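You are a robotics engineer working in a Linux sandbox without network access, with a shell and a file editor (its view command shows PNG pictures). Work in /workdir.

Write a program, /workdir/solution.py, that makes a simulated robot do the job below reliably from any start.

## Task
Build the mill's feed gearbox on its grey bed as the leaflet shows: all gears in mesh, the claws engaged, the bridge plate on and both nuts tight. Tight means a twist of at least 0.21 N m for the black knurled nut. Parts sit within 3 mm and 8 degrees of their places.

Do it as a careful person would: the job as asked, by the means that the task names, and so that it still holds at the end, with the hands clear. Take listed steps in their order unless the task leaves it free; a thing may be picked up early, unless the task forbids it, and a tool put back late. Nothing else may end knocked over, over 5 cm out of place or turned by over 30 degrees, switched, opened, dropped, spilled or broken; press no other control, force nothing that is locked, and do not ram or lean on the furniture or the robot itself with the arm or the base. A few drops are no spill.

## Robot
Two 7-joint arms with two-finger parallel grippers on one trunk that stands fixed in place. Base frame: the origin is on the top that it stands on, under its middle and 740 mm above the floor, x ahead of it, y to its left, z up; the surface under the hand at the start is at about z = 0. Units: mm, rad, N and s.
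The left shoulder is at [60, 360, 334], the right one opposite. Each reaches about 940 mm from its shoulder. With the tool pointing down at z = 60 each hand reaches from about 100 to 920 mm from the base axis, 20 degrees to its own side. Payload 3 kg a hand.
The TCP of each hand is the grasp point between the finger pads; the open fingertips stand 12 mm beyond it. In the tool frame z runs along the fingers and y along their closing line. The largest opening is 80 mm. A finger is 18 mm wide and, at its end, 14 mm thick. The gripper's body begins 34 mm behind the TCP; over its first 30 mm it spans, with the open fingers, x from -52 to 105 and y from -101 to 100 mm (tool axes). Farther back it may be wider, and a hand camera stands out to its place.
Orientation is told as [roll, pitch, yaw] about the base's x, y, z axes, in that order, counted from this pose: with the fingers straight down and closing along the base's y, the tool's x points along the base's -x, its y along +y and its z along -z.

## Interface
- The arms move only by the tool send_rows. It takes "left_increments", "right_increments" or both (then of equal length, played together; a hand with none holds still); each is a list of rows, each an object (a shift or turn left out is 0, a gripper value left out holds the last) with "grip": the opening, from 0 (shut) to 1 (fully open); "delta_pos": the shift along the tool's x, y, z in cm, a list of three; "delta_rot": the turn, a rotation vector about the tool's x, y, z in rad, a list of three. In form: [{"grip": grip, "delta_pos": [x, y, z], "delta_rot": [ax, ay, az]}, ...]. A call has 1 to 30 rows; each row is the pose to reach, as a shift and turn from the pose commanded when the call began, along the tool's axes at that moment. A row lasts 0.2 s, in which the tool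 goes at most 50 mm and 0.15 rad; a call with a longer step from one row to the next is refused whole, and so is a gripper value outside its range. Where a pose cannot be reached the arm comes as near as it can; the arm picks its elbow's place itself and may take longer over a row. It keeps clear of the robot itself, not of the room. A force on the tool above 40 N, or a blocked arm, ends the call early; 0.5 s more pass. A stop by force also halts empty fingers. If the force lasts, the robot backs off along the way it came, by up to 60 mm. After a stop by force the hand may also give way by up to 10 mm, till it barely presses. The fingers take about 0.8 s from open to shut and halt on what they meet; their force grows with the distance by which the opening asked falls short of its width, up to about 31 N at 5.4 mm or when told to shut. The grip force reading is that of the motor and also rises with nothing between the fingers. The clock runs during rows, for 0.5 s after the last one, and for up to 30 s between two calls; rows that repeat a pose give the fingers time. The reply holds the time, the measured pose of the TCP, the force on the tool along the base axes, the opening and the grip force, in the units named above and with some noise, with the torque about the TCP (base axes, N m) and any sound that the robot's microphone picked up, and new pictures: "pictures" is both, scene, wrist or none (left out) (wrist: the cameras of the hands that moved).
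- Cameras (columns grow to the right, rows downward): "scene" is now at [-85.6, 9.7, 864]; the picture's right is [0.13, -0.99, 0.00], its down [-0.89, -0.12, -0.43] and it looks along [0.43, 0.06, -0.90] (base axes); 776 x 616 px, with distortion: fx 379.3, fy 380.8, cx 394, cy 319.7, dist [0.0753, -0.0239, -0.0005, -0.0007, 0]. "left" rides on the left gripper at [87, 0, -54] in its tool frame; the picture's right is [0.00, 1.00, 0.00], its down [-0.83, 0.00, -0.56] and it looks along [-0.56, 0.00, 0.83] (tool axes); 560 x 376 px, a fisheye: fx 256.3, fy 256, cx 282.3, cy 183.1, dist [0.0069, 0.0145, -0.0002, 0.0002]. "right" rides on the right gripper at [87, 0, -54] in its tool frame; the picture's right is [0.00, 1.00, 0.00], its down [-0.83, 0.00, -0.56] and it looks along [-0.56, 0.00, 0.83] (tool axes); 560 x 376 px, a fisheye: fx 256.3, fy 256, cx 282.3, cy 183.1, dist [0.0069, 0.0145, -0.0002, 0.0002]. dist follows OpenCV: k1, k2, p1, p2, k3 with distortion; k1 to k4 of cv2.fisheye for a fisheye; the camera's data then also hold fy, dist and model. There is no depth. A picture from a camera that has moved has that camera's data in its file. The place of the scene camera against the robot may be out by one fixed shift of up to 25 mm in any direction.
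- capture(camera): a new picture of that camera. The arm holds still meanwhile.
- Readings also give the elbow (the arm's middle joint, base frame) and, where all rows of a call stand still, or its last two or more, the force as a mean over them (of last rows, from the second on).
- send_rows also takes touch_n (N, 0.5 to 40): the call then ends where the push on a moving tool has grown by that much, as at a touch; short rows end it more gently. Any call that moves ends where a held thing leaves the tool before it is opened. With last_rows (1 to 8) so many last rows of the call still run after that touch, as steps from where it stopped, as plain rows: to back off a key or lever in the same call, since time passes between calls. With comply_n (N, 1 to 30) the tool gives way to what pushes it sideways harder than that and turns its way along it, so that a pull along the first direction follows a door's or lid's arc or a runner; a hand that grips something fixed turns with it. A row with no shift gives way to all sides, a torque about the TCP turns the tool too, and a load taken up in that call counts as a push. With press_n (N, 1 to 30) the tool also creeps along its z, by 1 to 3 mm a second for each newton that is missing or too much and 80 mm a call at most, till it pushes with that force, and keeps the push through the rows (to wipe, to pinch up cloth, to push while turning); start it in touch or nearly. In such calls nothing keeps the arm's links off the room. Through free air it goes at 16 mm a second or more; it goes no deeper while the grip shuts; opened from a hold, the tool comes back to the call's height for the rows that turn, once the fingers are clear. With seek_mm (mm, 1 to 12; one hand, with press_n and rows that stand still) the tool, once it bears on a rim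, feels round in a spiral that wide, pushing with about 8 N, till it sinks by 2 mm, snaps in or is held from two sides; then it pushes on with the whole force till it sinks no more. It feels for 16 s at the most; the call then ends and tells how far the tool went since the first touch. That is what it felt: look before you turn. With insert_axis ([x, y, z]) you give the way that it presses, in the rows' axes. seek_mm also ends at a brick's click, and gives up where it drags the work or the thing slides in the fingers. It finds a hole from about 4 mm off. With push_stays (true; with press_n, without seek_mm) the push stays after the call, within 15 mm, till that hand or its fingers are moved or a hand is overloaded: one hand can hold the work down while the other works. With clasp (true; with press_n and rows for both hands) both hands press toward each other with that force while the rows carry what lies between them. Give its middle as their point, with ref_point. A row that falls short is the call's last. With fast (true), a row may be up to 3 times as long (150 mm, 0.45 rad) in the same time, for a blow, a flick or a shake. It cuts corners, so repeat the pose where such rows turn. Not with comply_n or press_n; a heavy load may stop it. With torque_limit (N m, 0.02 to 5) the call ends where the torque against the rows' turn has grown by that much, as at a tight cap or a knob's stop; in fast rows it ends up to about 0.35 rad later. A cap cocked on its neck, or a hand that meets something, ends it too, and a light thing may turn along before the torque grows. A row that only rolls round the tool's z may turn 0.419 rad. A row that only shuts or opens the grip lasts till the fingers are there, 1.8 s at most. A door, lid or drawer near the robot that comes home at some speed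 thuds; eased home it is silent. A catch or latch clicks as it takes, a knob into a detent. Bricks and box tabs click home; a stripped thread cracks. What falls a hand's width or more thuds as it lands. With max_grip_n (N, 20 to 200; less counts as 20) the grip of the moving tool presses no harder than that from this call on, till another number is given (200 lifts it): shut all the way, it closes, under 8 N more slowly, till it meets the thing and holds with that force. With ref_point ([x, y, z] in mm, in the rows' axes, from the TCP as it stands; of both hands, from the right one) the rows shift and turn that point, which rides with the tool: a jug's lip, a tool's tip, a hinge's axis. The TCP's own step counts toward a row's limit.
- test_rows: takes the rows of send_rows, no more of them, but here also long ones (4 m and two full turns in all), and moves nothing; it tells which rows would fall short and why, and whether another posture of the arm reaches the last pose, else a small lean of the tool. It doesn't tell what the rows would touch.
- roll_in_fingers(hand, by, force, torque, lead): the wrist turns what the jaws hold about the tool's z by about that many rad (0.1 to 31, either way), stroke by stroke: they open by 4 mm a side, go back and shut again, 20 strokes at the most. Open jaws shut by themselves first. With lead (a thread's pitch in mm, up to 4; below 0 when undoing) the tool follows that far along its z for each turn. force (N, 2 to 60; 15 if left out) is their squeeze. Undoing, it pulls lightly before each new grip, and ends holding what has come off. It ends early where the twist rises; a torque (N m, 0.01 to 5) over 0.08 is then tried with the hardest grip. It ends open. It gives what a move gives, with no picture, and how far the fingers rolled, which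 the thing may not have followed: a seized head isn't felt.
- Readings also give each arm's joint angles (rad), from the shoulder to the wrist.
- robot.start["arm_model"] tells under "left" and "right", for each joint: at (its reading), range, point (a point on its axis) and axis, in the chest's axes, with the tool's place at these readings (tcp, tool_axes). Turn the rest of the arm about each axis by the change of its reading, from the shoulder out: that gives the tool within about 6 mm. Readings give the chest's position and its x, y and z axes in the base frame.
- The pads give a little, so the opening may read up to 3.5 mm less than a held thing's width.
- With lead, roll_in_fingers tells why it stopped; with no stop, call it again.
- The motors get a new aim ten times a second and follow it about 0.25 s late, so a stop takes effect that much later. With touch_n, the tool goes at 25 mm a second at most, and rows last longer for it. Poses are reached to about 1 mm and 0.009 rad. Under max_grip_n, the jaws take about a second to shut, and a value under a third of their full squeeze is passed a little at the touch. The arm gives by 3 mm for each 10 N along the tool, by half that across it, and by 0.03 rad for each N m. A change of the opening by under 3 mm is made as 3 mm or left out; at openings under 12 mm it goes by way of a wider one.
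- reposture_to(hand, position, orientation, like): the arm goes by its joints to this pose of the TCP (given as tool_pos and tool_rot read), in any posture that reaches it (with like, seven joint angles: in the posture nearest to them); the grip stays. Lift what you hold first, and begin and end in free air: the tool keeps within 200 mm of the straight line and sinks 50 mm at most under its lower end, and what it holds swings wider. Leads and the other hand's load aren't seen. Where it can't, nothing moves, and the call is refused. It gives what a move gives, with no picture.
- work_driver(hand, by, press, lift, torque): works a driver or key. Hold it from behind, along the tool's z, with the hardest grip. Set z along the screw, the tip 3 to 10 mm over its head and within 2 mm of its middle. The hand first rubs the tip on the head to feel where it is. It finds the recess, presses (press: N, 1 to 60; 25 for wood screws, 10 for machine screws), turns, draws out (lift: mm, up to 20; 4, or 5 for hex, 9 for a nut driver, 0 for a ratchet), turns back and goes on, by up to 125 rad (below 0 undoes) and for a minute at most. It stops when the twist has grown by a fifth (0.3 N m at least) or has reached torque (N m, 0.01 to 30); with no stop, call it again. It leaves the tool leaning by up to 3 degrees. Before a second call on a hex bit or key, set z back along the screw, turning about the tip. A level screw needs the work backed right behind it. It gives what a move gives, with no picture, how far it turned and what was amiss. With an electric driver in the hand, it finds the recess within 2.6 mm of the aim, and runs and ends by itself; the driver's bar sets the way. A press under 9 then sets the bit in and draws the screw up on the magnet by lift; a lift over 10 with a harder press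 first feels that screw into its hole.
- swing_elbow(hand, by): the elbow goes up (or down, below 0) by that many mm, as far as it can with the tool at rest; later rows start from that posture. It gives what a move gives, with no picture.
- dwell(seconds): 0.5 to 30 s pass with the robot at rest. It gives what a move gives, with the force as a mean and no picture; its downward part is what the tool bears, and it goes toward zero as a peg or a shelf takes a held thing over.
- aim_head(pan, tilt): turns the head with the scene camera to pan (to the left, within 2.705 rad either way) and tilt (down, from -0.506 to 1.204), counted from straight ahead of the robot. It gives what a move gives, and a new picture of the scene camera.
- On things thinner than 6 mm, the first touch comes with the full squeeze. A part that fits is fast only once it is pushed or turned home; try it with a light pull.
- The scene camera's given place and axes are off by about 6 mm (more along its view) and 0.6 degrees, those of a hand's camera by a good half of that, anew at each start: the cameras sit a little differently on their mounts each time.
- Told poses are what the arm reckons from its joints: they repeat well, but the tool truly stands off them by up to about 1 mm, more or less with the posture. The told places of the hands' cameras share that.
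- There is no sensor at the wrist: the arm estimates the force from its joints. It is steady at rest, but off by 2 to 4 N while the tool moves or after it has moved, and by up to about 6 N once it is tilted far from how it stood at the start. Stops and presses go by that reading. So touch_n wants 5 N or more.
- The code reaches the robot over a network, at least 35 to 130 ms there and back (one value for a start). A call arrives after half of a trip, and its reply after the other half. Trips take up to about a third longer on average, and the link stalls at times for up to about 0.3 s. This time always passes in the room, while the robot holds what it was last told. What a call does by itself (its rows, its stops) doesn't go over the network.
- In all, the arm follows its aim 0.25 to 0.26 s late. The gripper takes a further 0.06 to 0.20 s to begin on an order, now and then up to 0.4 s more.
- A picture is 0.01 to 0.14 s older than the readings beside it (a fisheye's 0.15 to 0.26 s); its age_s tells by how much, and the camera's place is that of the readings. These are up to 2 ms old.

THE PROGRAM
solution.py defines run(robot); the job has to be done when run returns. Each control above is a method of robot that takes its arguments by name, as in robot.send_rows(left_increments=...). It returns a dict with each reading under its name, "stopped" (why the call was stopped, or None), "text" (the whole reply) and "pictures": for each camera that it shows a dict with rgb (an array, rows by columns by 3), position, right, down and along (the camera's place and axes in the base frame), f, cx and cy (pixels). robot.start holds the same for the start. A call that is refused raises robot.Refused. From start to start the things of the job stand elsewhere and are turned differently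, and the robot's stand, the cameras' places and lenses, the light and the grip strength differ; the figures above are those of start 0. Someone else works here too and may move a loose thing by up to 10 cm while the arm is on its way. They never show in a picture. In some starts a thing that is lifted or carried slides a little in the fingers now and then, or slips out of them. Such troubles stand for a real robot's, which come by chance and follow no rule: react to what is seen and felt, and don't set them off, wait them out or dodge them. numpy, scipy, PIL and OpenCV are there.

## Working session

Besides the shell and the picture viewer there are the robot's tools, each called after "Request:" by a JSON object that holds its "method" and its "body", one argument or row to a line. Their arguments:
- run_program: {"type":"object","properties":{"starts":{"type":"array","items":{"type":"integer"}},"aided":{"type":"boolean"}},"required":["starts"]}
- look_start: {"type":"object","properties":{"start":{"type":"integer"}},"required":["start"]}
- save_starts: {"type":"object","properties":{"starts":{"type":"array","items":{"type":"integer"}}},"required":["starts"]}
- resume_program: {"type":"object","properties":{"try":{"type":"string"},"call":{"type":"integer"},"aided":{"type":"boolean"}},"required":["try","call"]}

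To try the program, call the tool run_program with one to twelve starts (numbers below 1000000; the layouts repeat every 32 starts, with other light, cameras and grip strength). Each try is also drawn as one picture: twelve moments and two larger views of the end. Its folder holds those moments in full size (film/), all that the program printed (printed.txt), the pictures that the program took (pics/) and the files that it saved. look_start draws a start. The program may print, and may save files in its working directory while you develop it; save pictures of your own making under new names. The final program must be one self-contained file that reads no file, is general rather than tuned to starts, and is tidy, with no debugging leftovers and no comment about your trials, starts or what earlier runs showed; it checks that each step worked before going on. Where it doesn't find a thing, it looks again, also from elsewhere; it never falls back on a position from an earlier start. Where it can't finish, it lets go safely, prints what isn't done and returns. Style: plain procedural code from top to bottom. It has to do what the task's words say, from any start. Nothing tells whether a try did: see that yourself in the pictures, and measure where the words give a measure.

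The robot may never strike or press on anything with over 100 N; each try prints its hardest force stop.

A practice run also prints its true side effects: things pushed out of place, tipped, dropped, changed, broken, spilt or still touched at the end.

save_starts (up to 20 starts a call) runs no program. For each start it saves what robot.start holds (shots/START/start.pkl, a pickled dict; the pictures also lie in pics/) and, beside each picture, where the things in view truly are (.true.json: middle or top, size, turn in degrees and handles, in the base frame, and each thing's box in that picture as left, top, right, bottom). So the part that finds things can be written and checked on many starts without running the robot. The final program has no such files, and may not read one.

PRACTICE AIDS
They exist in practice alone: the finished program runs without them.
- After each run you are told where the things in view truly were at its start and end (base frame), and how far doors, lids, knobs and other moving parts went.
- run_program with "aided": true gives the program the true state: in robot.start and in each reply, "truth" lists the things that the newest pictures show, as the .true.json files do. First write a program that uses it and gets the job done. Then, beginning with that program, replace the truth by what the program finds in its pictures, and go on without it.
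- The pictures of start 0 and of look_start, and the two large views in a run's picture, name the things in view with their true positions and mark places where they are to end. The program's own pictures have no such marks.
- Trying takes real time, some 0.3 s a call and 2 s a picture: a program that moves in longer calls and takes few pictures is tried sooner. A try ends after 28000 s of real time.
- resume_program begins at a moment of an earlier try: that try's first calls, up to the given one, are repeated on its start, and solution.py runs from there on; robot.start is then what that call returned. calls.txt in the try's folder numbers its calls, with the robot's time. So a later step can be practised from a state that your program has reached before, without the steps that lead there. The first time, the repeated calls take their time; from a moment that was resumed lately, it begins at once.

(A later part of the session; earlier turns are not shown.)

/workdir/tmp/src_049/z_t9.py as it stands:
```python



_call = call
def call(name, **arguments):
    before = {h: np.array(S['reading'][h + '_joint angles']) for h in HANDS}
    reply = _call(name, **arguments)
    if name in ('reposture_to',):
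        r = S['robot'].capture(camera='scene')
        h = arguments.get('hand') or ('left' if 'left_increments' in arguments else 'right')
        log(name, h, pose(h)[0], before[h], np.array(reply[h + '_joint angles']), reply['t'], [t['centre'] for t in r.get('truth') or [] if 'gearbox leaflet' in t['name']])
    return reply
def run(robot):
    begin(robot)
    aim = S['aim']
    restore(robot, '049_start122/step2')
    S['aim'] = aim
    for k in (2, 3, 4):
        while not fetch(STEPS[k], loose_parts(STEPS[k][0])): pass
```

```bash
cd /workdir && ls && ls runs | tail -8 && cat src/z_t9.py && wc -l src/*.py
```

```text
build.py
lib0.py
log.txt
mont.py
pics
runs
shots
solution.py
src
src_v1
start0
svm.py
tmp
049_start155
050_start122
051_start122
052_start122
053_start122
054_start122
055_start122
056_start122



def run(robot):
    begin(robot)
    aim = S['aim']
    restore(robot, '049_start122/step3')
    S['aim'] = aim
    for t in S['things']: t['failed'] = set()
    make_room()
    log([(t['kind'], t['place']) for t in loose_parts('nut')])
   256 src/a_head.py
   189 src/b_arm.py
   117 src/c_see.py
    88 src/d_fit.py
   158 src/e_survey.py
   156 src/f_plan.py
   294 src/f_refind.py
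   620 src/g_steps.py
    79 src/x_kin.py
    60 src/x_vis.py
    41 src/y_dbg.py
    21 src/z_drop.py
     5 src/z_peek.py
     9 src/z_survey.py
    40 src/z_t1.py
     7 src/z_t2.py
    19 src/z_t3.py
    37 src/z_t4.py
    40 src/z_t5.py
    26 src/z_t6.py
    35 src/z_t7.py
    28 src/z_t8.py
    11 src/z_t9.py
  2336 total
```

```bash
cd /workdir && cat src/a_head.py src/b_arm.py
```

```text
"""Builds the mill's feed gearbox on its bed. Lengths are in mm, angles in rad, forces in N."""
import cv2
import numpy as np
from scipy.optimize import least_squares
from scipy.spatial import KDTree
from scipy.spatial.transform import Rotation
import pickle, time  #DBG

UP = np.array([0., 0., 1.])
LEVEL = np.eye(3)[:2]
RING = np.array([(np.cos(angle), np.sin(angle), 0.) for angle in np.arange(36) * np.pi / 18])
ALL_YAWS = np.arange(24) * np.pi / 12

# The robot.
HANDS = ('right', 'left')
OTHER = {'right': 'left', 'left': 'right'}
SIDE = {'right': 1, 'left': -1}
DOWNWARD = np.diag([-1., 1., -1.])      # the tool's axes at roll = pitch = yaw = 0
UPPER_ARM, ELBOW_CRANK, FOREARM, WRIST_CRANK, HAND_LENGTH = 316., 82.5, 384., 88., 206.7
MOUNT = np.array([87., 0., -54.]), np.array([[0., -.827, -.5622], [1., 0., 0.], [0., -.5622, .827]])
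BRACKET = (80., 36.)                            # how far the mast's bracket hides the bench, ahead and sideways
TRAVEL_HEIGHT, APPROACH_HEIGHT = 195., 165.     # of the TCP, for moves by the joints and for straight ones
TILTS = (0., .2, .35, -.35, .5, -.45, .6, -.55, .7, .8, .9, 1., 1.1)    # of the hand, where it cannot come straight down
DIPS = (-.42, -.55)                             # tilts in which it takes a lying part to stand it up
FINGER_ROOM, NARROW_ROOM = 14., 2.              # how much wider than a part the fingers come down
RELEASE_ROOM = 9.                               # and go up
MOST_SLIDE = 6.5                                # by which a part may have slid down in the fingers
DETOUR_COST = 20.                               # of putting a part down and taking it again
NUT_GRIP = 30.                                  # which limits the twist on a nut
DRAG_PRESS = 6.

# Where a hand looks over the bench from: angle toward the other arm, distance from its shoulder, height and tilt.
NEAR_SPOTS = [(inward, 400., 300., .45) for inward in (-.35, .15, .65, 1.15)]
FAR_SPOTS = [(inward, 540., 290., .25) for inward in (1.1, .6, .1, -.5)] + [(inward, 400., 300., .45) for inward in (-.9, -1.45)]

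# The bed. Places on it are counted along its length from the middle axle, positive toward the nearer stud.
BED_MIDDLE, BED_TOP, HOLE_RADIUS = -7.5, 20., 5.2
AXLE_PLACES, AXLE_TOP = (52.5, 0., -52.5), 81.
STUD_PLACES, STUD_TOP, THREAD_PITCH = (100., -115.), 86., 1.25
STAND_PLACES, STAND_FLOOR, STAND_PLAY = (-40., 0., 40.), 6., .18
KIT_REACH = 440.        # the kit lies within this distance to either side of its bed
WALL_DISTANCE = 470.    # behind the bed

# Colours as middle and spread of (log brightness, log red/green, log blue/green) against the mat.
COLOURS = {
    'mat': ((0., 0., 0.), (2., .07, .06)),
    'grey': ((.25, .17, .11), (.3, .06, .06)),
    'bright': ((.85, .19, .15), (.33, .06, .06)),
    'black': ((-.2, .17, .18), (.35, .07, .07)),
    'cream': ((.75, .25, 0.), (.35, .06, .07)),
    'brass': ((.3, .38, -.85), (.6, .14, .3)),
    'copper': ((-.1, .56, -.3), (.6, .17, .2)),
    'wood': ((.1, .46, -.28), (.35, .08, .1)),
    'blue': ((0., .03, .33), (.6, .1, .11)),
}

# The things as they stand upright, with heights from their foot.
#   size: length, width and height of a flat thing      body: (radius, bottom, top) of a round thing's cylinders
#   rims: (radius, height) of its sharp edges           teeth: their number and outer radius
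#   face: (inner radius, outer radius, height) of the coloured face by which it is known
#   grips: (width between the fingers, height of the TCP, steepest tilt of the hand)
#   lying: height of the foot and slope of the axis when it lies on its side
THINGS = {
    'bed': dict(size=(265., 84., BED_TOP), colour='grey'),
    'lugs': dict(size=(310., 26., 10.), colour='grey'),
    'stand': dict(size=(128., 48., 20.), colour='wood'),
    'plate': dict(size=(244., 30., 10.), colour='bright', grips=[(30., 13.5, .35)]),
    'stud': dict(body=[(4., 0., 66.)], rims=[(3., 66.)]),
    'axle': dict(body=[(5., 0., 76.)], rims=[(2.9, 0.), (2.9, 76.)], colour='bright', face=(0., 3., 76.),
                 grips=[(10., 63., 1.1)], lying=(5., 0.), reversible=True),
    'axle in its hole': dict(body=[(5., 14., 76.)], rims=[(6., 14.), (2.9, 76.)]),
    'bush': dict(body=[(12.4, 0., 4.), (7.9, 4., 47.)], colour='copper', face=(4.5, 8., 47.),
                 rims=[(5., 0.), (12.4, 0.), (12.4, 4.), (7.9, 46.8), (5., 46.8)],
                 grips=[(16., 42., 1.1)], lying=(12.7, -.104)),
    'black gear': dict(body=[(14.5, 0., 12.), (12.2, 12., 42.)], teeth=(14, 20.), colour='black', face=(8.5, 12.2, 42.),
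                       rims=[(8.2, 0.), (14.5, 0.), (14.5, 11.2), (12.2, 41.3), (8.2, 41.3)],
                       grips=[(24., 39., 1.1)], lying=(22., -.24)),
    'steel gear': dict(body=[(31.7, 0., 12.), (13.6, 12., 18.)], teeth=(28, 37.5), colour='bright', face=(14., 32., 12.), height=23.,
                       rims=[(8.1, 0.), (31.7, 0.), (31.7, 11.), (13.6, 17.2), (8.1, 17.2)],
                       grips=[(27., 24.7, .35), (74., 13.5, .85)], lying=(37., 0.)),
    'spacer': dict(body=[(12.3, 0., 23.)], colour='bright', face=(8.5, 12.3, 22.5),
                   rims=[(8.1, 0.), (12.3, 0.), (12.3, 22.1), (8.1, 22.1)],
                   grips=[(24., 26., 1.)], lying=(12., 0.), reversible=True),
    'brass gear': dict(body=[(17., 5., 17.), (12., 17., 24.)], teeth=(16, 22.5), colour='brass',
                       face=(9., 18., 20.), rims=[(8.1, 5.5), (17., 5.5), (17., 16.3), (12., 23.3), (8.1, 23.3)],
                       grips=[(44., 19., 1.), (24., 30., .35)], lying=(22., 0.)),
    'cream gear': dict(body=[(29.3, 0., 12.), (13.6, 12., 19.)], teeth=(26, 35.), colour='cream', face=(9., 30., 12.),
                       rims=[(8.1, 0.), (29.3, 0.), (29.3, 11.), (13.6, 18.), (8.1, 18.)],
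                       grips=[(69., 13.5, .85), (27., 25., .35)], lying=(34.5, 0.)),
    'pillar': dict(body=[(10.2, 0., 48.)], colour='blue', face=(4., 10.3, 47.5),
                   rims=[(4., 0.), (10.2, 0.), (10.2, 47.2), (4., 47.2)],
                   grips=[(20., 42., 1.1)], lying=(10., 0.), reversible=True),
    'nut': dict(body=[(8.7, 0., 5.), (14.8, 5., 17.)], colour='black', face=(5., 14.4, 17.),
                rims=[(4.4, .3), (8.7, .3), (8.7, 5.), (14.8, 5.5), (14.8, 16.2), (4.4, 16.2)],
                grips=[(29., 17., 1.)], lying=(14.6, 0.)),
}
SMALL_PARTS = ('nut', 'spacer')

# The leaflet's steps as (part, place on the bed, height of the part's foot when it is home).
STEPS = ([('axle', along, 5.) for along in AXLE_PLACES] + [('bush', along, 20.) for along in AXLE_PLACES] +
         [('black gear', 52.5, 24.), ('steel gear', 0., 24.), ('spacer', -52.5, 24.), ('brass gear', 0., 42.),
          ('cream gear', -52.5, 47.)] + [('pillar', along, 20.) for along in STUD_PLACES] +
         [('plate', BED_MIDDLE, 68.)] + [('nut', along, 78.) for along in STUD_PLACES])

# Parts that may have to be turned to go home: between which heights teeth or claws meet end on, and the turns to try.
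TURNS = {'steel gear': (10.7, 13.3, (.11, .055, -.055, .028, -.083, .083, -.028)),
         'cream gear': (10.7, 13.3, (.12, .06, -.06, .03, -.09, .09, -.03)),
         'brass gear': (2., 9.5, (.7, -.7, .35, -.35, 1.05, -1.05)),
         'plate': (0., 0., (.012, -.012, .024, -.024))}

S = {}      # all that the program has learnt so far


class Stuck(Exception):
    """A step cannot be finished."""


class Dropped(Exception):
    """The part has left the fingers."""


# ---------------------------------------------------------------- geometry

def turn(axis, angle):
    x, y, z = axis
    k = np.array([[0., -z, y], [z, 0., -x], [-y, x, 0.]])
    return np.eye(3) + np.sin(angle) * k + (1 - np.cos(angle)) * k @ k


def turn_vector(matrix):
    return cv2.Rodrigues(matrix)[0].ravel()


def dot(a, b):
    return np.sum(a * b, -1, keepdims=True)


def unit(vector):
    return vector / np.sqrt(dot(vector, vector))


def wrap(angle, period=2 * np.pi):
    return (angle + period / 2) % period - period / 2


def heading(angle):
    return np.stack([np.cos(angle), np.sin(angle), np.zeros_like(angle)], -1)


def bearing(vector):
    return float(np.arctan2(vector[1], vector[0]))


def at_height(point, z):
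    return np.array([point[0], point[1], z], float)


def apart(a, b):
    return float(np.hypot(a[0] - b[0], a[1] - b[1]))


def floor_grid(centre, reach_x, reach_y, cell):
    xs, ys = (centre[axis] + np.linspace(-reach, reach, round(2 * reach / cell) + 1) for axis, reach in enumerate((reach_x, reach_y)))
    return np.dstack(np.meshgrid(xs, ys, [0.], indexing='ij'))


def yaw_of(axes):
    return bearing(axes[:, 1]) - np.pi / 2


def tool_axes(yaw, tilt=0.):
    """Fingers down; a tilt about the closing line lifts the camera's side of the hand."""
    return turn(UP, yaw) @ turn((0., 1., 0.), tilt) @ DOWNWARD


# ---------------------------------------------------------------- things
# A thing has a kind, the place of its foot, a yaw, and a lean by which its top is tipped toward that yaw.

def add_thing(kind, place, yaw=0., loose=True):
    S['things'].append(dict(kind=kind, place=place, yaw=yaw, lean=0., loose=loose, failed=set()))
    return S['things'][-1]


def is_flat(kind):
    return 'size' in THINGS[kind]


def height_of(kind):
    return THINGS[kind]['size'][2] if is_flat(kind) else THINGS[kind].get('height', THINGS[kind]['body'][-1][2])


def axes_of(thing):
    return turn(UP, thing['yaw']) @ turn((0., 1., 0.), thing['lean'])


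def middle_of(thing):
    return thing['place'] + axes_of(thing)[:, 2] * height_of(thing['kind']) / 2


def shell(kind):
    """The cylinders of a round thing, teeth included."""
    body = THINGS[kind]['body']
    widest = max(body)[0]
    return [(THINGS[kind].get('teeth', (0, widest))[1] if radius == widest else radius, bottom, top) for radius, bottom, top in body]


def column(radius, bottom, top):
    rings = [(r, top) for r in np.arange(radius, 0, -8.)] + [(radius, z) for z in np.arange(bottom, top - 3, 10.)]
    return np.vstack([r * RING[::1 if r > 14 else 3] + z * UP for r, z in rings])


def cloud(thing):
    """Points on the outside of a thing."""
    if is_flat(thing['kind']):
        length, width, top = THINGS[thing['kind']]['size']
        face = floor_grid((0, 0), length / 2, width / 2, 4.)
        edge = np.vstack([face[0], face[-1], face[:, 0], face[:, -1]])
        points = np.vstack([face.reshape(-1, 3) + top * UP] + [edge + z * UP for z in np.arange(0., top, 5.)])
    else:
        points = np.vstack([column(*piece) for piece in shell(thing['kind'])])
    return thing['place'] + points @ axes_of(thing).T


def top_of(thing):
    return cloud(thing)[:, 2].max()


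def footprint(thing, points, margin):
    """Which of these points lie within the margin of a thing, seen from above."""
    kind = thing['kind']
    local = np.abs((points - middle_of(thing)) @ turn(UP, thing['yaw']))[..., :2]
    if is_flat(kind):
        return (local - np.array(THINGS[kind]['size'][:2]) / 2).max(-1) < margin
    if is_lying(thing):
        return (local - (height_of(kind) / 2, max(shell(kind))[0])).max(-1) < margin
    return np.linalg.norm(local, axis=-1) < max(shell(kind))[0] + margin


def is_lying(thing):
    return 0 < thing['lean'] < np.pi


def is_on_pin(thing):
    return thing['place'][2] > BED_TOP and not thing['lean'] and not is_flat(thing['kind'])


def others_than(thing):
    return [other for other in S['things'] if other is not thing]


def on_bed(hand, along, z=0.):
    """A point over the bed's middle line, as that arm reckons it."""
    x, y, yaw = S['bed'][hand]
    return np.array([x, y, z]) + along * heading(yaw)


# ---------------------------------------------------------------- the arms

def call(name, **arguments):
    reply = getattr(S['robot'], name)(**arguments)
    if 'left_tool_pos' in reply:
        S['reading'] = reply
    if reply.get('stopped') and 'touch_n' not in arguments and 'torque_limit' not in arguments: log('   STOP', name, reply['stopped'][:150], [pose(h)[0] for h in HANDS])  #DBG
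    if 'sound' in reply.get('text', ''): log('   SOUND', reply['text'][reply['text'].find('sound'):][:80])  #DBG
    return reply


def pose(hand):
    reading = S['reading']
    axes = Rotation.from_euler('xyz', reading[hand + '_tool_rot']).as_matrix() @ DOWNWARD
    return np.array(reading[hand + '_tool_pos']), axes


def opening(hand):
    return S['reading'][hand + '_gripper_width']


def shoulder(hand):
    return np.array(S['model'][hand]['point'][0]) + S['chest']


def around_shoulder(hand, inward, distance, z, tilt=0.):
    """The pose at that angle (toward the other arm) and distance from a shoulder, with the camera on the near side."""
    angle = SIDE[hand] * inward
    return at_height(shoulder(hand) + distance * heading(angle), z), tool_axes(angle, tilt)


def posture(hand, pos, axes):
    """The easiest joint angles for a pose and how strained they are, or None where there are none.
    They are sought over the last joint's range and both ways of the wrist. The left arm mirrors the right."""
    mirror = np.array([1., SIDE[hand], 1.])
    tool_x, tool_y, tool_z = (axes * np.outer(mirror, mirror)).T
    q7 = np.tile(np.arange(-3.4, 1.85, .1), 2)[:, None]
    crank = np.sin(q7) * tool_y - np.cos(q7) * tool_x
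    wrist = (pos - shoulder(hand)) * mirror - HAND_LENGTH * tool_z - WRIST_CRANK * crank

    bends = np.linspace(3.1, .5, 60)
    along = FOREARM + UPPER_ARM * np.cos(bends) + ELBOW_CRANK * np.sin(bends)
    across = ELBOW_CRANK * (np.cos(bends) - 1) - UPPER_ARM * np.sin(bends)
    span = np.sqrt(dot(wrist, wrist))
    q4, along, across = (np.interp(span, np.hypot(along, across), table) for table in (bends, along, across))

    ratio = along / np.hypot(dot(wrist, crank), dot(wrist, tool_z))
    way = np.repeat([-1, 1], len(q7) // 2)[:, None]
    q6 = wrap(np.arctan2(dot(wrist, crank), dot(wrist, tool_z)) + way * np.arccos(np.minimum(ratio, 1)))
    forearm = np.cos(q6) * tool_z + np.sin(q6) * crank
    fore_x = (wrist - along * forearm) / across
    upper, upper_x = np.cos(q4) * forearm - np.sin(q4) * fore_x, np.sin(q4) * forearm + np.cos(q4) * fore_x
    wrist_x = np.sin(q6) * tool_z - np.cos(q6) * crank
    q5 = np.arctan2(dot(wrist_x, np.cross(forearm, fore_x)), dot(wrist_x, fore_x))
    lean = np.where(dot(upper * (1, 1, 0), wrist) < 0, -1, 1)
    q1 = np.arctan2(lean * upper[:, 1:2], lean * upper[:, :1])
    q2 = lean * np.arccos(np.clip(upper[:, 2:], -1, 1))
    hinge = heading(q1[:, 0] + np.pi / 2)
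    q3 = np.arctan2(dot(upper_x, hinge), dot(upper_x, np.cross(hinge, upper)))

    joints = np.hstack([q1, q2, q3, q4, q5, q6, q7])
    low, high = np.transpose(S['model'][hand]['range'])
    elbow_height = UPPER_ARM * upper[:, 2] + ELBOW_CRANK * upper_x[:, 2]
    valid = ((joints > low + .035) & (joints < high - .035)).all(1) & (ratio[:, 0] < 1) & (q4[:, 0] > .62)
    valid &= (elbow_height > 0) & (np.abs(q5[:, 0]) < 1.7) & (wrist[:, 2] + shoulder(hand)[2] > 150)
    if not valid.any():
        return None
    twisted = np.abs(q5) * (1.5 + 200 * np.maximum(q4 - 2.9, 0))
    strain = (320 - elbow_height) / 80 + (twisted + .15 * (q7 + .7) ** 2 + 6 * np.maximum(np.abs(q4 - 1.9) - .9, 0))[:, 0]
    best = np.where(valid, strain, np.inf).argmin()
    return joints[best], strain[best]


def tool_pose(hand, joints):
    model = S['model'][hand]
    pos, axes = np.array(model['tcp']), np.transpose(model['tool_axes'])
    for point, axis, angle in list(zip(model['point'], model['axis'], joints - model['at']))[::-1]:
        pos, axes = point + turn(axis, angle) @ (pos - point), turn(axis, angle) @ axes
    return pos + S['chest'], axes


def check_hold(hand):
    held = S['held']
    if held and held['hand'] == hand:
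        if 'left the tool' in (S['reading']['stopped'] or '') or opening(hand) < held['width'] - 5:
            raise Dropped


def jump(hand, pos, axes):
    """Goes to a pose by the joints, if the way is clear. Tells whether it got there."""
    found = posture(hand, pos, axes)
    if found is None or not way_is_clear(hand, found[0]):
        return False
    try:
        reply = call('reposture_to', hand=hand, position=pos.tolist(), like=found[0].tolist(),
                     orientation=Rotation.from_matrix(axes @ DOWNWARD).as_euler('xyz').tolist())
    except S['robot'].Refused as refusal:
        log('   refused', hand, pose(hand)[0], pos, np.array(S['reading'][hand + '_joint angles']), found[0], refusal)  #DBG
        return False
    arrived = not reply['stopped'] and np.linalg.norm(pose(hand)[0] - pos) < 5
    S['aim'][hand] = (pos, axes) if arrived else pose(hand)
    check_hold(hand)
    return arrived


def row_to(hand, pos, axes, share=1.):
    start, start_axes = S['aim'][hand]
    return dict(delta_pos=(share * start_axes.T @ (pos - start) / 10).tolist(),
                delta_rot=(share * turn_vector(start_axes.T @ axes)).tolist())


def can_reach(hand, *poses):
    """Whether the hand can go straight from one of these poses to the next."""
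    text = call('test_rows', **{hand + '_increments': [row_to(hand, *goal) for goal in poses]})['text']
    if 'fall short' in text: log('   test_rows', hand, poses[-1][0], text[text.find('row '):][:110])  #DBG
    return 'fall short' not in text


def has_posture(hand, pos, axes):
    """Whether the robot has any posture for that pose which is clear of its own body."""
    text = call('test_rows', **{hand + '_increments': [row_to(hand, pos, axes)]})['text']
    if 'no clear posture' in text: log('   no posture', hand, pos, '%.2f' % yaw_of(axes))  #DBG
    return 'no clear posture' not in text


def move(hand, pos=None, axes=None, width=None, step=40., rest=0, **options):
    """Goes straight to a pose in steps, sets the opening, and then holds still for some rows. Tells whether it got there."""
    start, start_axes = S['aim'][hand]
    pos = start if pos is None else pos
    axes = start_axes if axes is None else axes
    steps = max(np.linalg.norm(pos - start) / step, np.linalg.norm(turn_vector(start_axes.T @ axes)) / .12)
    count = int(np.clip(np.ceil(steps), 1, 30 - rest))
    rows = [row_to(hand, pos, axes, min(number / count, 1)) for number in range(1, count + rest + 1)]
    if width is not None:
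        rows = [dict(row, grip=float(np.clip(width / 80, 0, 1))) for row in rows]
    reply = call('send_rows', **{hand + '_increments': rows}, **options)
    arrived = not reply['stopped'] and np.linalg.norm(pose(hand)[0] - pos) < 4
    S['aim'][hand] = (pos, axes) if arrived and 'press_n' not in options else pose(hand)
    check_hold(hand)
    return arrived


def downward(hand):
    return (S['aim'][hand][1].T @ -UP).tolist()


def set_opening(hand, width):
    move(hand, width=width, rest=3)


def rise(hand, z=APPROACH_HEIGHT):
    pos = S['aim'][hand][0]
    if pos[2] < z - 1:
        move(hand, at_height(pos, z))


def place_of(hand, foot):
    """Where a foot is that rides with the hand and is given in the tool's axes."""
    pos, axes = pose(hand)
    return pos + axes @ foot


def carry(hand, foot, place, axes=None, **options):
    axes = S['aim'][hand][1] if axes is None else axes
    return move(hand, place - axes @ foot, axes, **options)


def lower(hand, foot, goal, z, step=2.):
    """Lowers a foot over the goal till it is at z, or touches twice at one height. Returns its height."""
    touched_at = np.inf
    for _ in range(8):
        aim = max(place_of(hand, foot)[2] - 29 * step, z)
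        arrived = carry(hand, foot, at_height(goal, aim), step=step, touch_n=8)
        height = place_of(hand, foot)[2]
        if height < z + 3 and (aim == z or not arrived) or not arrived and touched_at < height + 1.5:
            break
        if not arrived:
            touched_at = height
            carry(hand, foot, at_height(goal, height + 2))
    log('   down' if S['held'] else '   felt', place_of(hand, foot) - at_height(goal, 0), (S['reading']['stopped'] or '')[:18], S['reading'][hand + '_wrist_force'])  #DBG
    return height


def look(hand):
    move(hand, rest=1, pictures='wrist')
    keep(hand, S['reading']['pictures'][hand])  #DBG
    return make_view(hand, S['reading']['pictures'][hand], *pose(hand))
```

```bash
cd /workdir && cat src/g_steps.py | sed -n 1,330p
```

```text
# ---------------------------------------------------------------- picking up

def make_grip(width, tilt, foot, later, spin=0., askew=0., risk=0.):
    """A grip tells the part's width, the hand's tilt, where the part's foot is in the tool's axes, the hand's tilt and
    the part's lean when it is put down again, how far the part's yaw is ahead of the hand's once the fingers are shut,
    by how much the fingers turn the part as they shut, a cost for how unsure it is, and the span that the open fingers must clear."""
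    return dict(width=width, tilt=tilt, foot=foot, later=later, spin=spin, askew=askew, risk=risk + 10 * abs(askew),
                span=width / np.cos(askew) + 18 * np.tan(abs(askew)))


def least_height(tilt):
    """The height of the TCP at which the finger tips, the plug or the camera come close to what the part rests on."""
    sin, cos = np.sin(tilt), np.cos(tilt)
    return max(1.5 + 9 * abs(sin) + 12 * cos, 5 + 52 * sin - 44 * cos, 5 - 106 * sin - 42 * cos)


def standing_grips(thing, tilt):
    """Tilted fingers reach as far down as straight ones. A tall part can also be taken by its very top,
    a small one by the fingers' foremost corners, and the plate anywhere near its middle."""
    kind, sin, cos = thing['kind'], abs(np.sin(tilt)), np.cos(tilt)
    holds = [(width, height, 0., 0., 0.) for width, height, steepest in THINGS[kind]['grips'] if abs(tilt) <= steepest]
    width, height, _ = THINGS[kind]['grips'][0]
    if height_of(kind) > 40 and abs(tilt) < .4:
        holds.append((width, height_of(kind) + 3, 0., 0., 12.))
    if kind in SMALL_PARTS and -.5 < tilt < 0:
        holds.append((width, height - 4, 7., 0., 7.))
    if kind == 'plate' and holds:
        holds = [(width, height, ahead, spin, .08 * abs(ahead)) for ahead in np.arange(-60., 61., 20.) for spin in (0., np.pi)]
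    return [make_grip(width, tilt, tool_axes(0., tilt).T @ (ahead - max(12 * sin - 9 * cos, 0), 0.,
                                                            -max(height + 9 * sin + 12 * cos - 12, least_height(tilt))),
                      (tilt, 0.), spin, risk=risk)
            for width, height, ahead, spin, risk in holds]


def lying_grips(thing, tilt):
    """A part that lies or leans is taken by its sides or its ends, if need be askew. Where the hand can tilt far enough,
    as with its camera dipped toward the part's top, it stands the part up; else it lays it flat elsewhere."""
    shape, lean, length = THINGS[thing['kind']], thing['lean'], height_of(thing['kind'])
    girth, height, _ = max(shape['grips'])
    height, flat = min(height, length - 4), np.pi / 2 - shape['lying'][1]
    sides = [(girth, length, along, way) for along in {height, max(height - 25, length / 2)} for way in (0., np.pi)]
    ends = [(length, girth, length / 2, way) for way in (-np.pi / 2, np.pi / 2) if lean == flat]
    holds = [(width, along, spin, askew, tilt, flat) for width, across, along, spin in sides + ends
             for askew in (0., .3, -.3, .6, -.6) if abs(askew) < .6 * np.arctan2(across, width) and (lean > 1 or not askew)]
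    holds += [(girth, height, spin, 0., hand_tilt, 0.) for hand_tilt in (tilt, *(() if tilt else DIPS)) for spin in (0., np.pi)]
    grips = []
    for width, along, spin, askew, hand_tilt, later_lean in holds:
        line, yaw = axes_of(thing)[:, 2], thing['yaw'] - spin + askew
        axes, later_tilt = tool_axes(yaw, hand_tilt), hand_tilt + np.cos(spin) * (later_lean - lean)
        lift = max(least_height(hand_tilt) - shape['lying'][0] - along * line[2], max(shell(thing['kind']))[0] - 28, 0)
        back = abs(np.sin(spin)) * (12 * np.sin(hand_tilt) + 9 * np.cos(hand_tilt) - 8)
        foot = axes.T @ -(along * line + lift * UP + back * heading(yaw))
        if lift < 11 + 2 * abs(hand_tilt) and -.45 < later_tilt < 1.4 and min(foot[2], foot[2] + length * line @ axes[:, 2]) > -30:
            grips.append(make_grip(width, hand_tilt, foot, (later_tilt, later_lean), spin, askew, .08 * abs(foot[0])))
    return grips


def leaning_grips(thing, tilt):
    """An axle that leans in its hole is taken from any side: the fingers set it straight as far as it leans toward one of them."""
    grips = []
    for spin in ALL_YAWS[::2]:
        kept, lost = thing['lean'] * np.cos(spin), thing['lean'] * abs(np.sin(spin))
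        grips += [dict(grip, tilt=tilt, spin=spin, span=grip['span'] + 2 * lost * height_of('axle'), risk=grip['risk'] + 20 * lost)
                  for grip in standing_grips(thing, tilt - kept)[:1]]
    return grips


def upturned_grips(thing, tilt):
    """A steeply tilted hand can tip a part that is upside down onto its side; else it can only put it elsewhere."""
    radius, bottom, top = max(shell(thing['kind']))
    height = height_of(thing['kind'])
    foot = (-max(12 * np.sin(tilt) - 9 * np.cos(tilt), 0), 0., height - max(height - (bottom + top) / 2 + 3, least_height(tilt)))
    later = (max(tilt - np.pi / 2, -.4 - radius / 130), np.pi / 2) if tilt > .8 else (tilt, np.pi)
    return [make_grip(2 * radius - .5, tilt, tool_axes(0., tilt).T @ foot, later)]


def grips_for(thing, tilt):
    """All grips in that tilt, with a name, the fingers' opening, and how far aslant and aside the hand comes down.
    Where it cannot choose its yaw, the fingers may come down barely opened. For a part that stands on the mat a tilted hand
    may come down aslant, and one finger may rake a small part to the hand's middle."""
    lean = thing['lean']
    maker = standing_grips if not lean else leaning_grips if lean <= STAND_PLAY else lying_grips if is_lying(thing) else upturned_grips
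    entries = [(FINGER_ROOM, 0., 0.)]
    if has_direction(thing):
        entries.append((NARROW_ROOM, 0., 0.))
    elif thing['place'][2] == 0:
        slants = (0., .45 * np.sign(tilt)) if abs(tilt - .1) > .5 else (0.,)
        asides = (0., -22., 22.) if thing['kind'] in SMALL_PARTS else (0.,)
        entries = [(50. if aside else FINGER_ROOM, slant, aside) for slant in slants for aside in asides]
    return [dict(grip, opening=grip['span'] + room, slant=slant, aside=aside,
                 risk=grip['risk'] + 6 * (room < FINGER_ROOM) + 8 * bool(slant) + 14 * bool(aside),
                 name=(grip['tilt'], grip['spin'], grip['askew'], grip['width'] + room, round(grip['foot'][0]), slant, aside))
            for grip in maker(thing, tilt) for room, slant, aside in entries]


def has_direction(thing):
    return thing['kind'] == 'plate' or is_lying(thing)


def ways_to_part(hand, points, thing, grip):
    yaws = [thing['yaw'] - grip['spin'] + grip['askew']] if has_direction(thing) else ALL_YAWS
    return ways_to(hand, points, thing['place'], grip['foot'] + (0., grip['aside'], 0.), grip['opening'], grip['tilt'], yaws, grip['slant'])


def ways_to_seat(hand, points, step, grip):
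    (kind, along, seat), (tilt, lean) = step, grip['later']
    if lean or (abs(tilt) > .4 and kind == 'nut') or (step, hand, tilt) in S['unreached']:
        return []
    yaws = [S['bed'][hand][2] - grip['spin']] if kind == 'plate' else ALL_YAWS
    return ways_to(hand, points, on_bed(hand, along, seat), grip['foot'], grip['width'] + RELEASE_ROOM, tilt, yaws)


def best_plan(step, parts, after=()):
    """The easiest way to get one of these parts for a step, now or after other steps,
    as (cost, part, hand, grip, whether it can go straight to its seat)."""
    choices = [(hand, thing, obstacles(hand, thing, after)) for hand in S['hands'] for thing in parts]
    plans = []
    for tilt in TILTS:
        for hand, thing, points in choices:
            for grip in grips_for(thing, tilt):
                at_part = [] if (hand, grip['name']) in thing['failed'] else ways_to_part(hand, points, thing, grip)
                if at_part:
                    at_seat = ways_to_seat(hand, points, step, grip)
                    cost = at_part[0][0] + grip['risk'] + sum(5 + 10 * (name[1] == grip['spin']) for _, name in thing['failed'])
                    cost += min(at_seat[0][0], DETOUR_COST) / 2 if at_seat else DETOUR_COST * (1 + grip['later'][1])
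                    plans.append((cost, thing, hand, grip, bool(at_seat)))
        if plans and min(plan[0] for plan in plans) < .5 * DETOUR_COST + 14 * abs(tilt):
            break
    return min(plans, key=lambda plan: plan[0], default=None)


def aim_at(thing, hand, grip):
    """Goes to a part, measures it and brings the hand right over it. Returns the TCP's place in that grip,
    or None where the way is barred or the part is not as was thought."""
    planned = dict(thing)
    if not come_over(hand, ways_to_part(hand, obstacles(hand, thing), thing, grip), grip['slant']):
        return thing['failed'].add((hand, grip['name']))
    set_opening(hand, grip['opening'] or 40.)
    D['tag'] = 'high_' + thing['kind'][:5]; D['info'] = dict(thing)  #DBG
    follow_moves(look(hand))
    if apart(thing['place'], planned['place']) > 12:
        return None
    z = min(top_of(thing) + (100 if thing['kind'] == 'plate' else 45), APPROACH_HEIGHT)
    move(hand, above(*S['aim'][hand], z, grip['slant']))
    if S['reading']['stopped']:
        return thing['failed'].add((hand, grip['name']))
    D['tag'] = 'low_' + thing['kind'][:5]; D['info'] = dict(thing)  #DBG
    if not measure(look(hand), thing):
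        failed = thing['failed'] | {(hand, grip['name'])}
        find_again(thing)
        if apart(thing['place'], planned['place']) < 12:
            thing['failed'] = failed
        return None
    if abs(wrap(thing['yaw'] - planned['yaw'])) > .3:
        return None
    axes = turn(UP, thing['yaw'] - planned['yaw']) @ S['aim'][hand][1]
    grasp = thing['place'] - axes @ (grip['foot'] + (0., grip['aside'], 0.))
    move(hand, above(grasp, axes, z, grip['slant']), axes)
    return grasp


def close_on(hand, grasp, top, grip):
    """Lowers the open fingers round a part, a little to one side where they touch something, and shuts them."""
    axes = S['aim'][hand][1]
    for shift in (0., .9, -.9, 1.8, -1.8):
        goal = grasp + shift * axes[:, 1]
        move(hand, above(goal, axes, max(top + 17, BED_TOP + 16, grasp[2] + 4), grip['slant']))
        if S['reading']['stopped']:
            break
        arrived = move(hand, goal, step=3., touch_n=8) or pose(hand)[0][2] < grasp[2] + 2
        if not arrived: log('   TOUCHED', shift, pose(hand)[0] - grasp, bool(S['reading']['stopped']))  #DBG
        if arrived:
            set_opening(hand, 0.)
            log('   grip', hand, 'width', opening(hand), pose(hand)[0] - grasp)  #DBG
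            return grip['width'] - 5 < opening(hand) < grip['width'] + 2.5
        if not S['reading']['stopped']:
            break
        move(hand, at_height(pose(hand)[0], pose(hand)[0][2] + 4))
    return False


def pick(thing, hand, grip):
    """Takes a part. Tells whether the hand holds it."""
    grasp = aim_at(thing, hand, grip)
    if grasp is None:
        return False
    gripped = close_on(hand, grasp, top_of(thing), grip)
    pos, axes = pose(hand)
    missed = opening(hand) < 3
    if gripped:
        foot = axes.T @ (thing['place'] - pos)
        foot[1] = 0. if grip['askew'] else grip['foot'][1]
        S['held'] = dict(grip, thing=thing, hand=hand, width=opening(hand), foot=foot, points=(cloud(thing)[::7] - pos) @ axes)
    else:
        log('   PICK FAILED', pose(hand)[0] - grasp, S['reading']['stopped'], opening(hand))  #DBG
        thing['failed'].add((hand, grip['name']))
        set_opening(hand, grip['opening'])
    move(hand, above(*S['aim'][hand], APPROACH_HEIGHT, grip['slant']))
    if missed:
        find_again(thing)
    return gripped


# ---------------------------------------------------------------- dragging

def foot_under_tips(kind, tilt, offset=0.):
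    """Where a part's foot is in the tool's axes when the finger tips rest on its top, that far from its middle."""
    return (-9 * np.sign(tilt), 0., 12.) - tool_axes(0., tilt).T @ (offset, 0., height_of(kind))


def dragging_grips(thing, tilt):
    """The shut finger tips rest on the top of a wide part, at its middle or near its hub's rim."""
    kind = thing['kind']
    holds = ([(0., spin) for spin in ALL_YAWS[::6]] if kind == 'plate' else
             [(offset, 0.) for offset in {0., np.sign(tilt) * (THINGS[kind]['body'][-1][0] - 4)}])
    return [dict(make_grip(0., tilt, foot_under_tips(kind, tilt, offset), None, spin), opening=0., slant=0., aside=0., name=('drag', spin, tilt, offset))
            for offset, spin in holds]


def best_drag(step, thing, hand, points, pos, axes):
    """The shift, free for the part and for the hand in that pose, after which the part is easiest to take, or None."""
    home, edge = thing['place'], cloud(thing)[::5, :2]
    tree, shifts = KDTree(np.vstack([cloud(other) for other in others_than(thing)] + [S['clutter']])[:, :2]), []
    for direction in RING[::3]:
        for distance in np.arange(5., 61., 5.):
            shift = distance * direction
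            if tree.query(edge + shift[:2])[0].min() < 4 or gaps(points, pos + shift, axes, 0.).min() <= 0 or not posture(hand, pos + shift, axes):
                break
            if distance in (15, 30, 60):
                thing['place'] = home + shift
                plan = best_plan(step, [thing])
                shifts += [(plan[0] + distance / 10, shift)] if plan else []
    thing['place'] = home
    return min(shifts, key=lambda entry: entry[0], default=(0., None))[1]


def drag(step, thing):
    """Slides a wide, low part that no grip fits to a place where one does. Tells whether there was a way to try."""
    if thing['lean'] or thing['kind'] not in ('plate', 'steel gear', 'brass gear', 'cream gear'):
        return False
    for tilt, hand in [(tilt, hand) for tilt in TILTS for hand in S['hands']]:
        points = obstacles(hand, thing)
        for grip in dragging_grips(thing, tilt):
            ways = [] if (hand, grip['name']) in thing['failed'] else ways_to_part(hand, points, thing, grip)
            if not ways or best_drag(step, thing, hand, points, *ways[0][1:]) is None:
                continue
            log('DRAG', thing['kind'], thing['place'], hand, grip['name'], 'cost %.1f' % ways[0][0], 't', S['reading']['t'])  #DBG
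            spot = aim_at(thing, hand, grip)
            shift = None if spot is None else best_drag(step, thing, hand, points, spot, S['aim'][hand][1])
            if shift is not None:
                set_opening(hand, 0.)
                move(hand, spot + 15 * UP)
                move(hand, spot - 4 * UP, step=1., touch_n=6)
                log('   on top', pose(hand)[0] - spot, S['reading'][hand + '_wrist_force'], 'shift', shift)  #DBG
                move(hand, rest=3, press_n=DRAG_PRESS, insert_axis=downward(hand))
                log('   pressed', pose(hand)[0] - spot, S['reading'][hand + '_wrist_force'])  #DBG
                move(hand, pose(hand)[0] + shift, step=3., press_n=DRAG_PRESS, insert_axis=downward(hand))
                log('   dragged', pose(hand)[0] - spot, S['reading'][hand + '_wrist_force'], lost_truth(thing))  #DBG
                thing['place'] = thing['place'] + at_height(pose(hand)[0] - spot, 0.)
                find_again(thing)
            elif spot is not None:
                thing['failed'].add((hand, grip['name']))
            return True
    return False


# ---------------------------------------------------------------- putting down

def let_go(hand):
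    width, S['held'] = S['held']['width'], None
    set_opening(hand, width + RELEASE_ROOM)
    rise(hand)


def free_places(hand, thing, points, yaws):
    """Where a part can lie on the open mat, as (place, yaw), the roomiest and handiest first."""
    places = floor_grid((400, S['bed'][hand][1]), 160, 420, 20.).reshape(-1, 3)
    reach = {arm: np.linalg.norm(places - at_height(shoulder(arm), 0), axis=1) for arm in S['hands']}
    awkward = sum(np.maximum(np.abs(distance - 510) - 170, 0) * (1. if arm == hand else .2) for arm, distance in reach.items())
    tree, found = KDTree(points[:, :2]), []
    for yaw in yaws:
        edge = cloud(dict(thing, place=np.zeros(3), yaw=yaw))[::11]
        room = tree.query((places[:, None] + edge)[..., :2], distance_upper_bound=70.)[0].min(1)
        cost = np.maximum(70 - room, 0) + awkward + .03 * np.linalg.norm(places - S['aim'][hand][0], axis=1)
        found += [(cost[index], places[index], yaw) for index in np.flatnonzero(room > 12)]
    return [(place, yaw) for _, place, yaw in sorted(found, key=lambda entry: entry[0])]


def can_be_stood_up(hand, points, thing):
    return any(ways_to_part(hand, points, thing, grip) for grip in grips_for(thing, 0.) if not grip['later'][1])


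def put_down(hand):
    """Puts the held part on a free place of the mat; one that is to lie, so that it can be stood up from there."""
    held = S['held']
    thing, foot, (tilt, lean) = held['thing'], held['foot'], held['later']
    resting = dict(thing, lean=lean)
    rest = posed(thing, np.zeros(3), 0., lean)['place'][2] if lean else 0.
    z = max(least_height(tilt) - 2 + (tool_axes(0., tilt) @ foot)[2], rest)
    yaws = ALL_YAWS[::2] if thing['kind'] == 'plate' else np.pi + np.arange(-1.3, 1.4, .65) if is_lying(resting) else [0.]
    points, tries = obstacles(hand, thing, STEPS[:-3]), 0
    for place, yaw in free_places(hand, resting, points, yaws)[:400]:
        ways = ways_to(hand, points, at_height(place, z), foot, held['width'] + FINGER_ROOM + 10, tilt,
                       [yaw - held['spin']] if has_direction(resting) else ALL_YAWS)
        if not ways or ways[0][0] > DETOUR_COST:
            continue
        if is_lying(resting) and not can_be_stood_up(hand, points, dict(resting, place=at_height(place, rest), yaw=yaw)):
            continue
        if come_over(hand, ways):
            carry(hand, foot, at_height(place, z + 20))
            lower(hand, foot, place, z - (3 if z == rest else 0), 1.)
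            thing.update(place=at_height(place_of(hand, foot), rest), yaw=yaw, lean=lean, failed=set())
            log('   put down', thing['kind'], thing['place'], 'yaw %.2f lean %.2f cost %.1f' % (yaw, lean, ways[0][0]), 'z', z)  #DBG
            return let_go(hand)
        tries += 1
        if tries == 4:
            break
    raise Stuck('no free place to put the %s down' % thing['kind'])


# ---------------------------------------------------------------- setting in

def entry_height(step):
    kind, along, _ = step
    return BED_TOP if kind == 'axle' else STUD_TOP if kind == 'plate' or along in STUD_PLACES else AXLE_TOP


def feel_for_hole(hand):
    """Feels round in a spiral till the held part sinks. Returns where its foot then is."""
    move(hand, rest=4, press_n=9, seek_mm=4, insert_axis=downward(hand))
```

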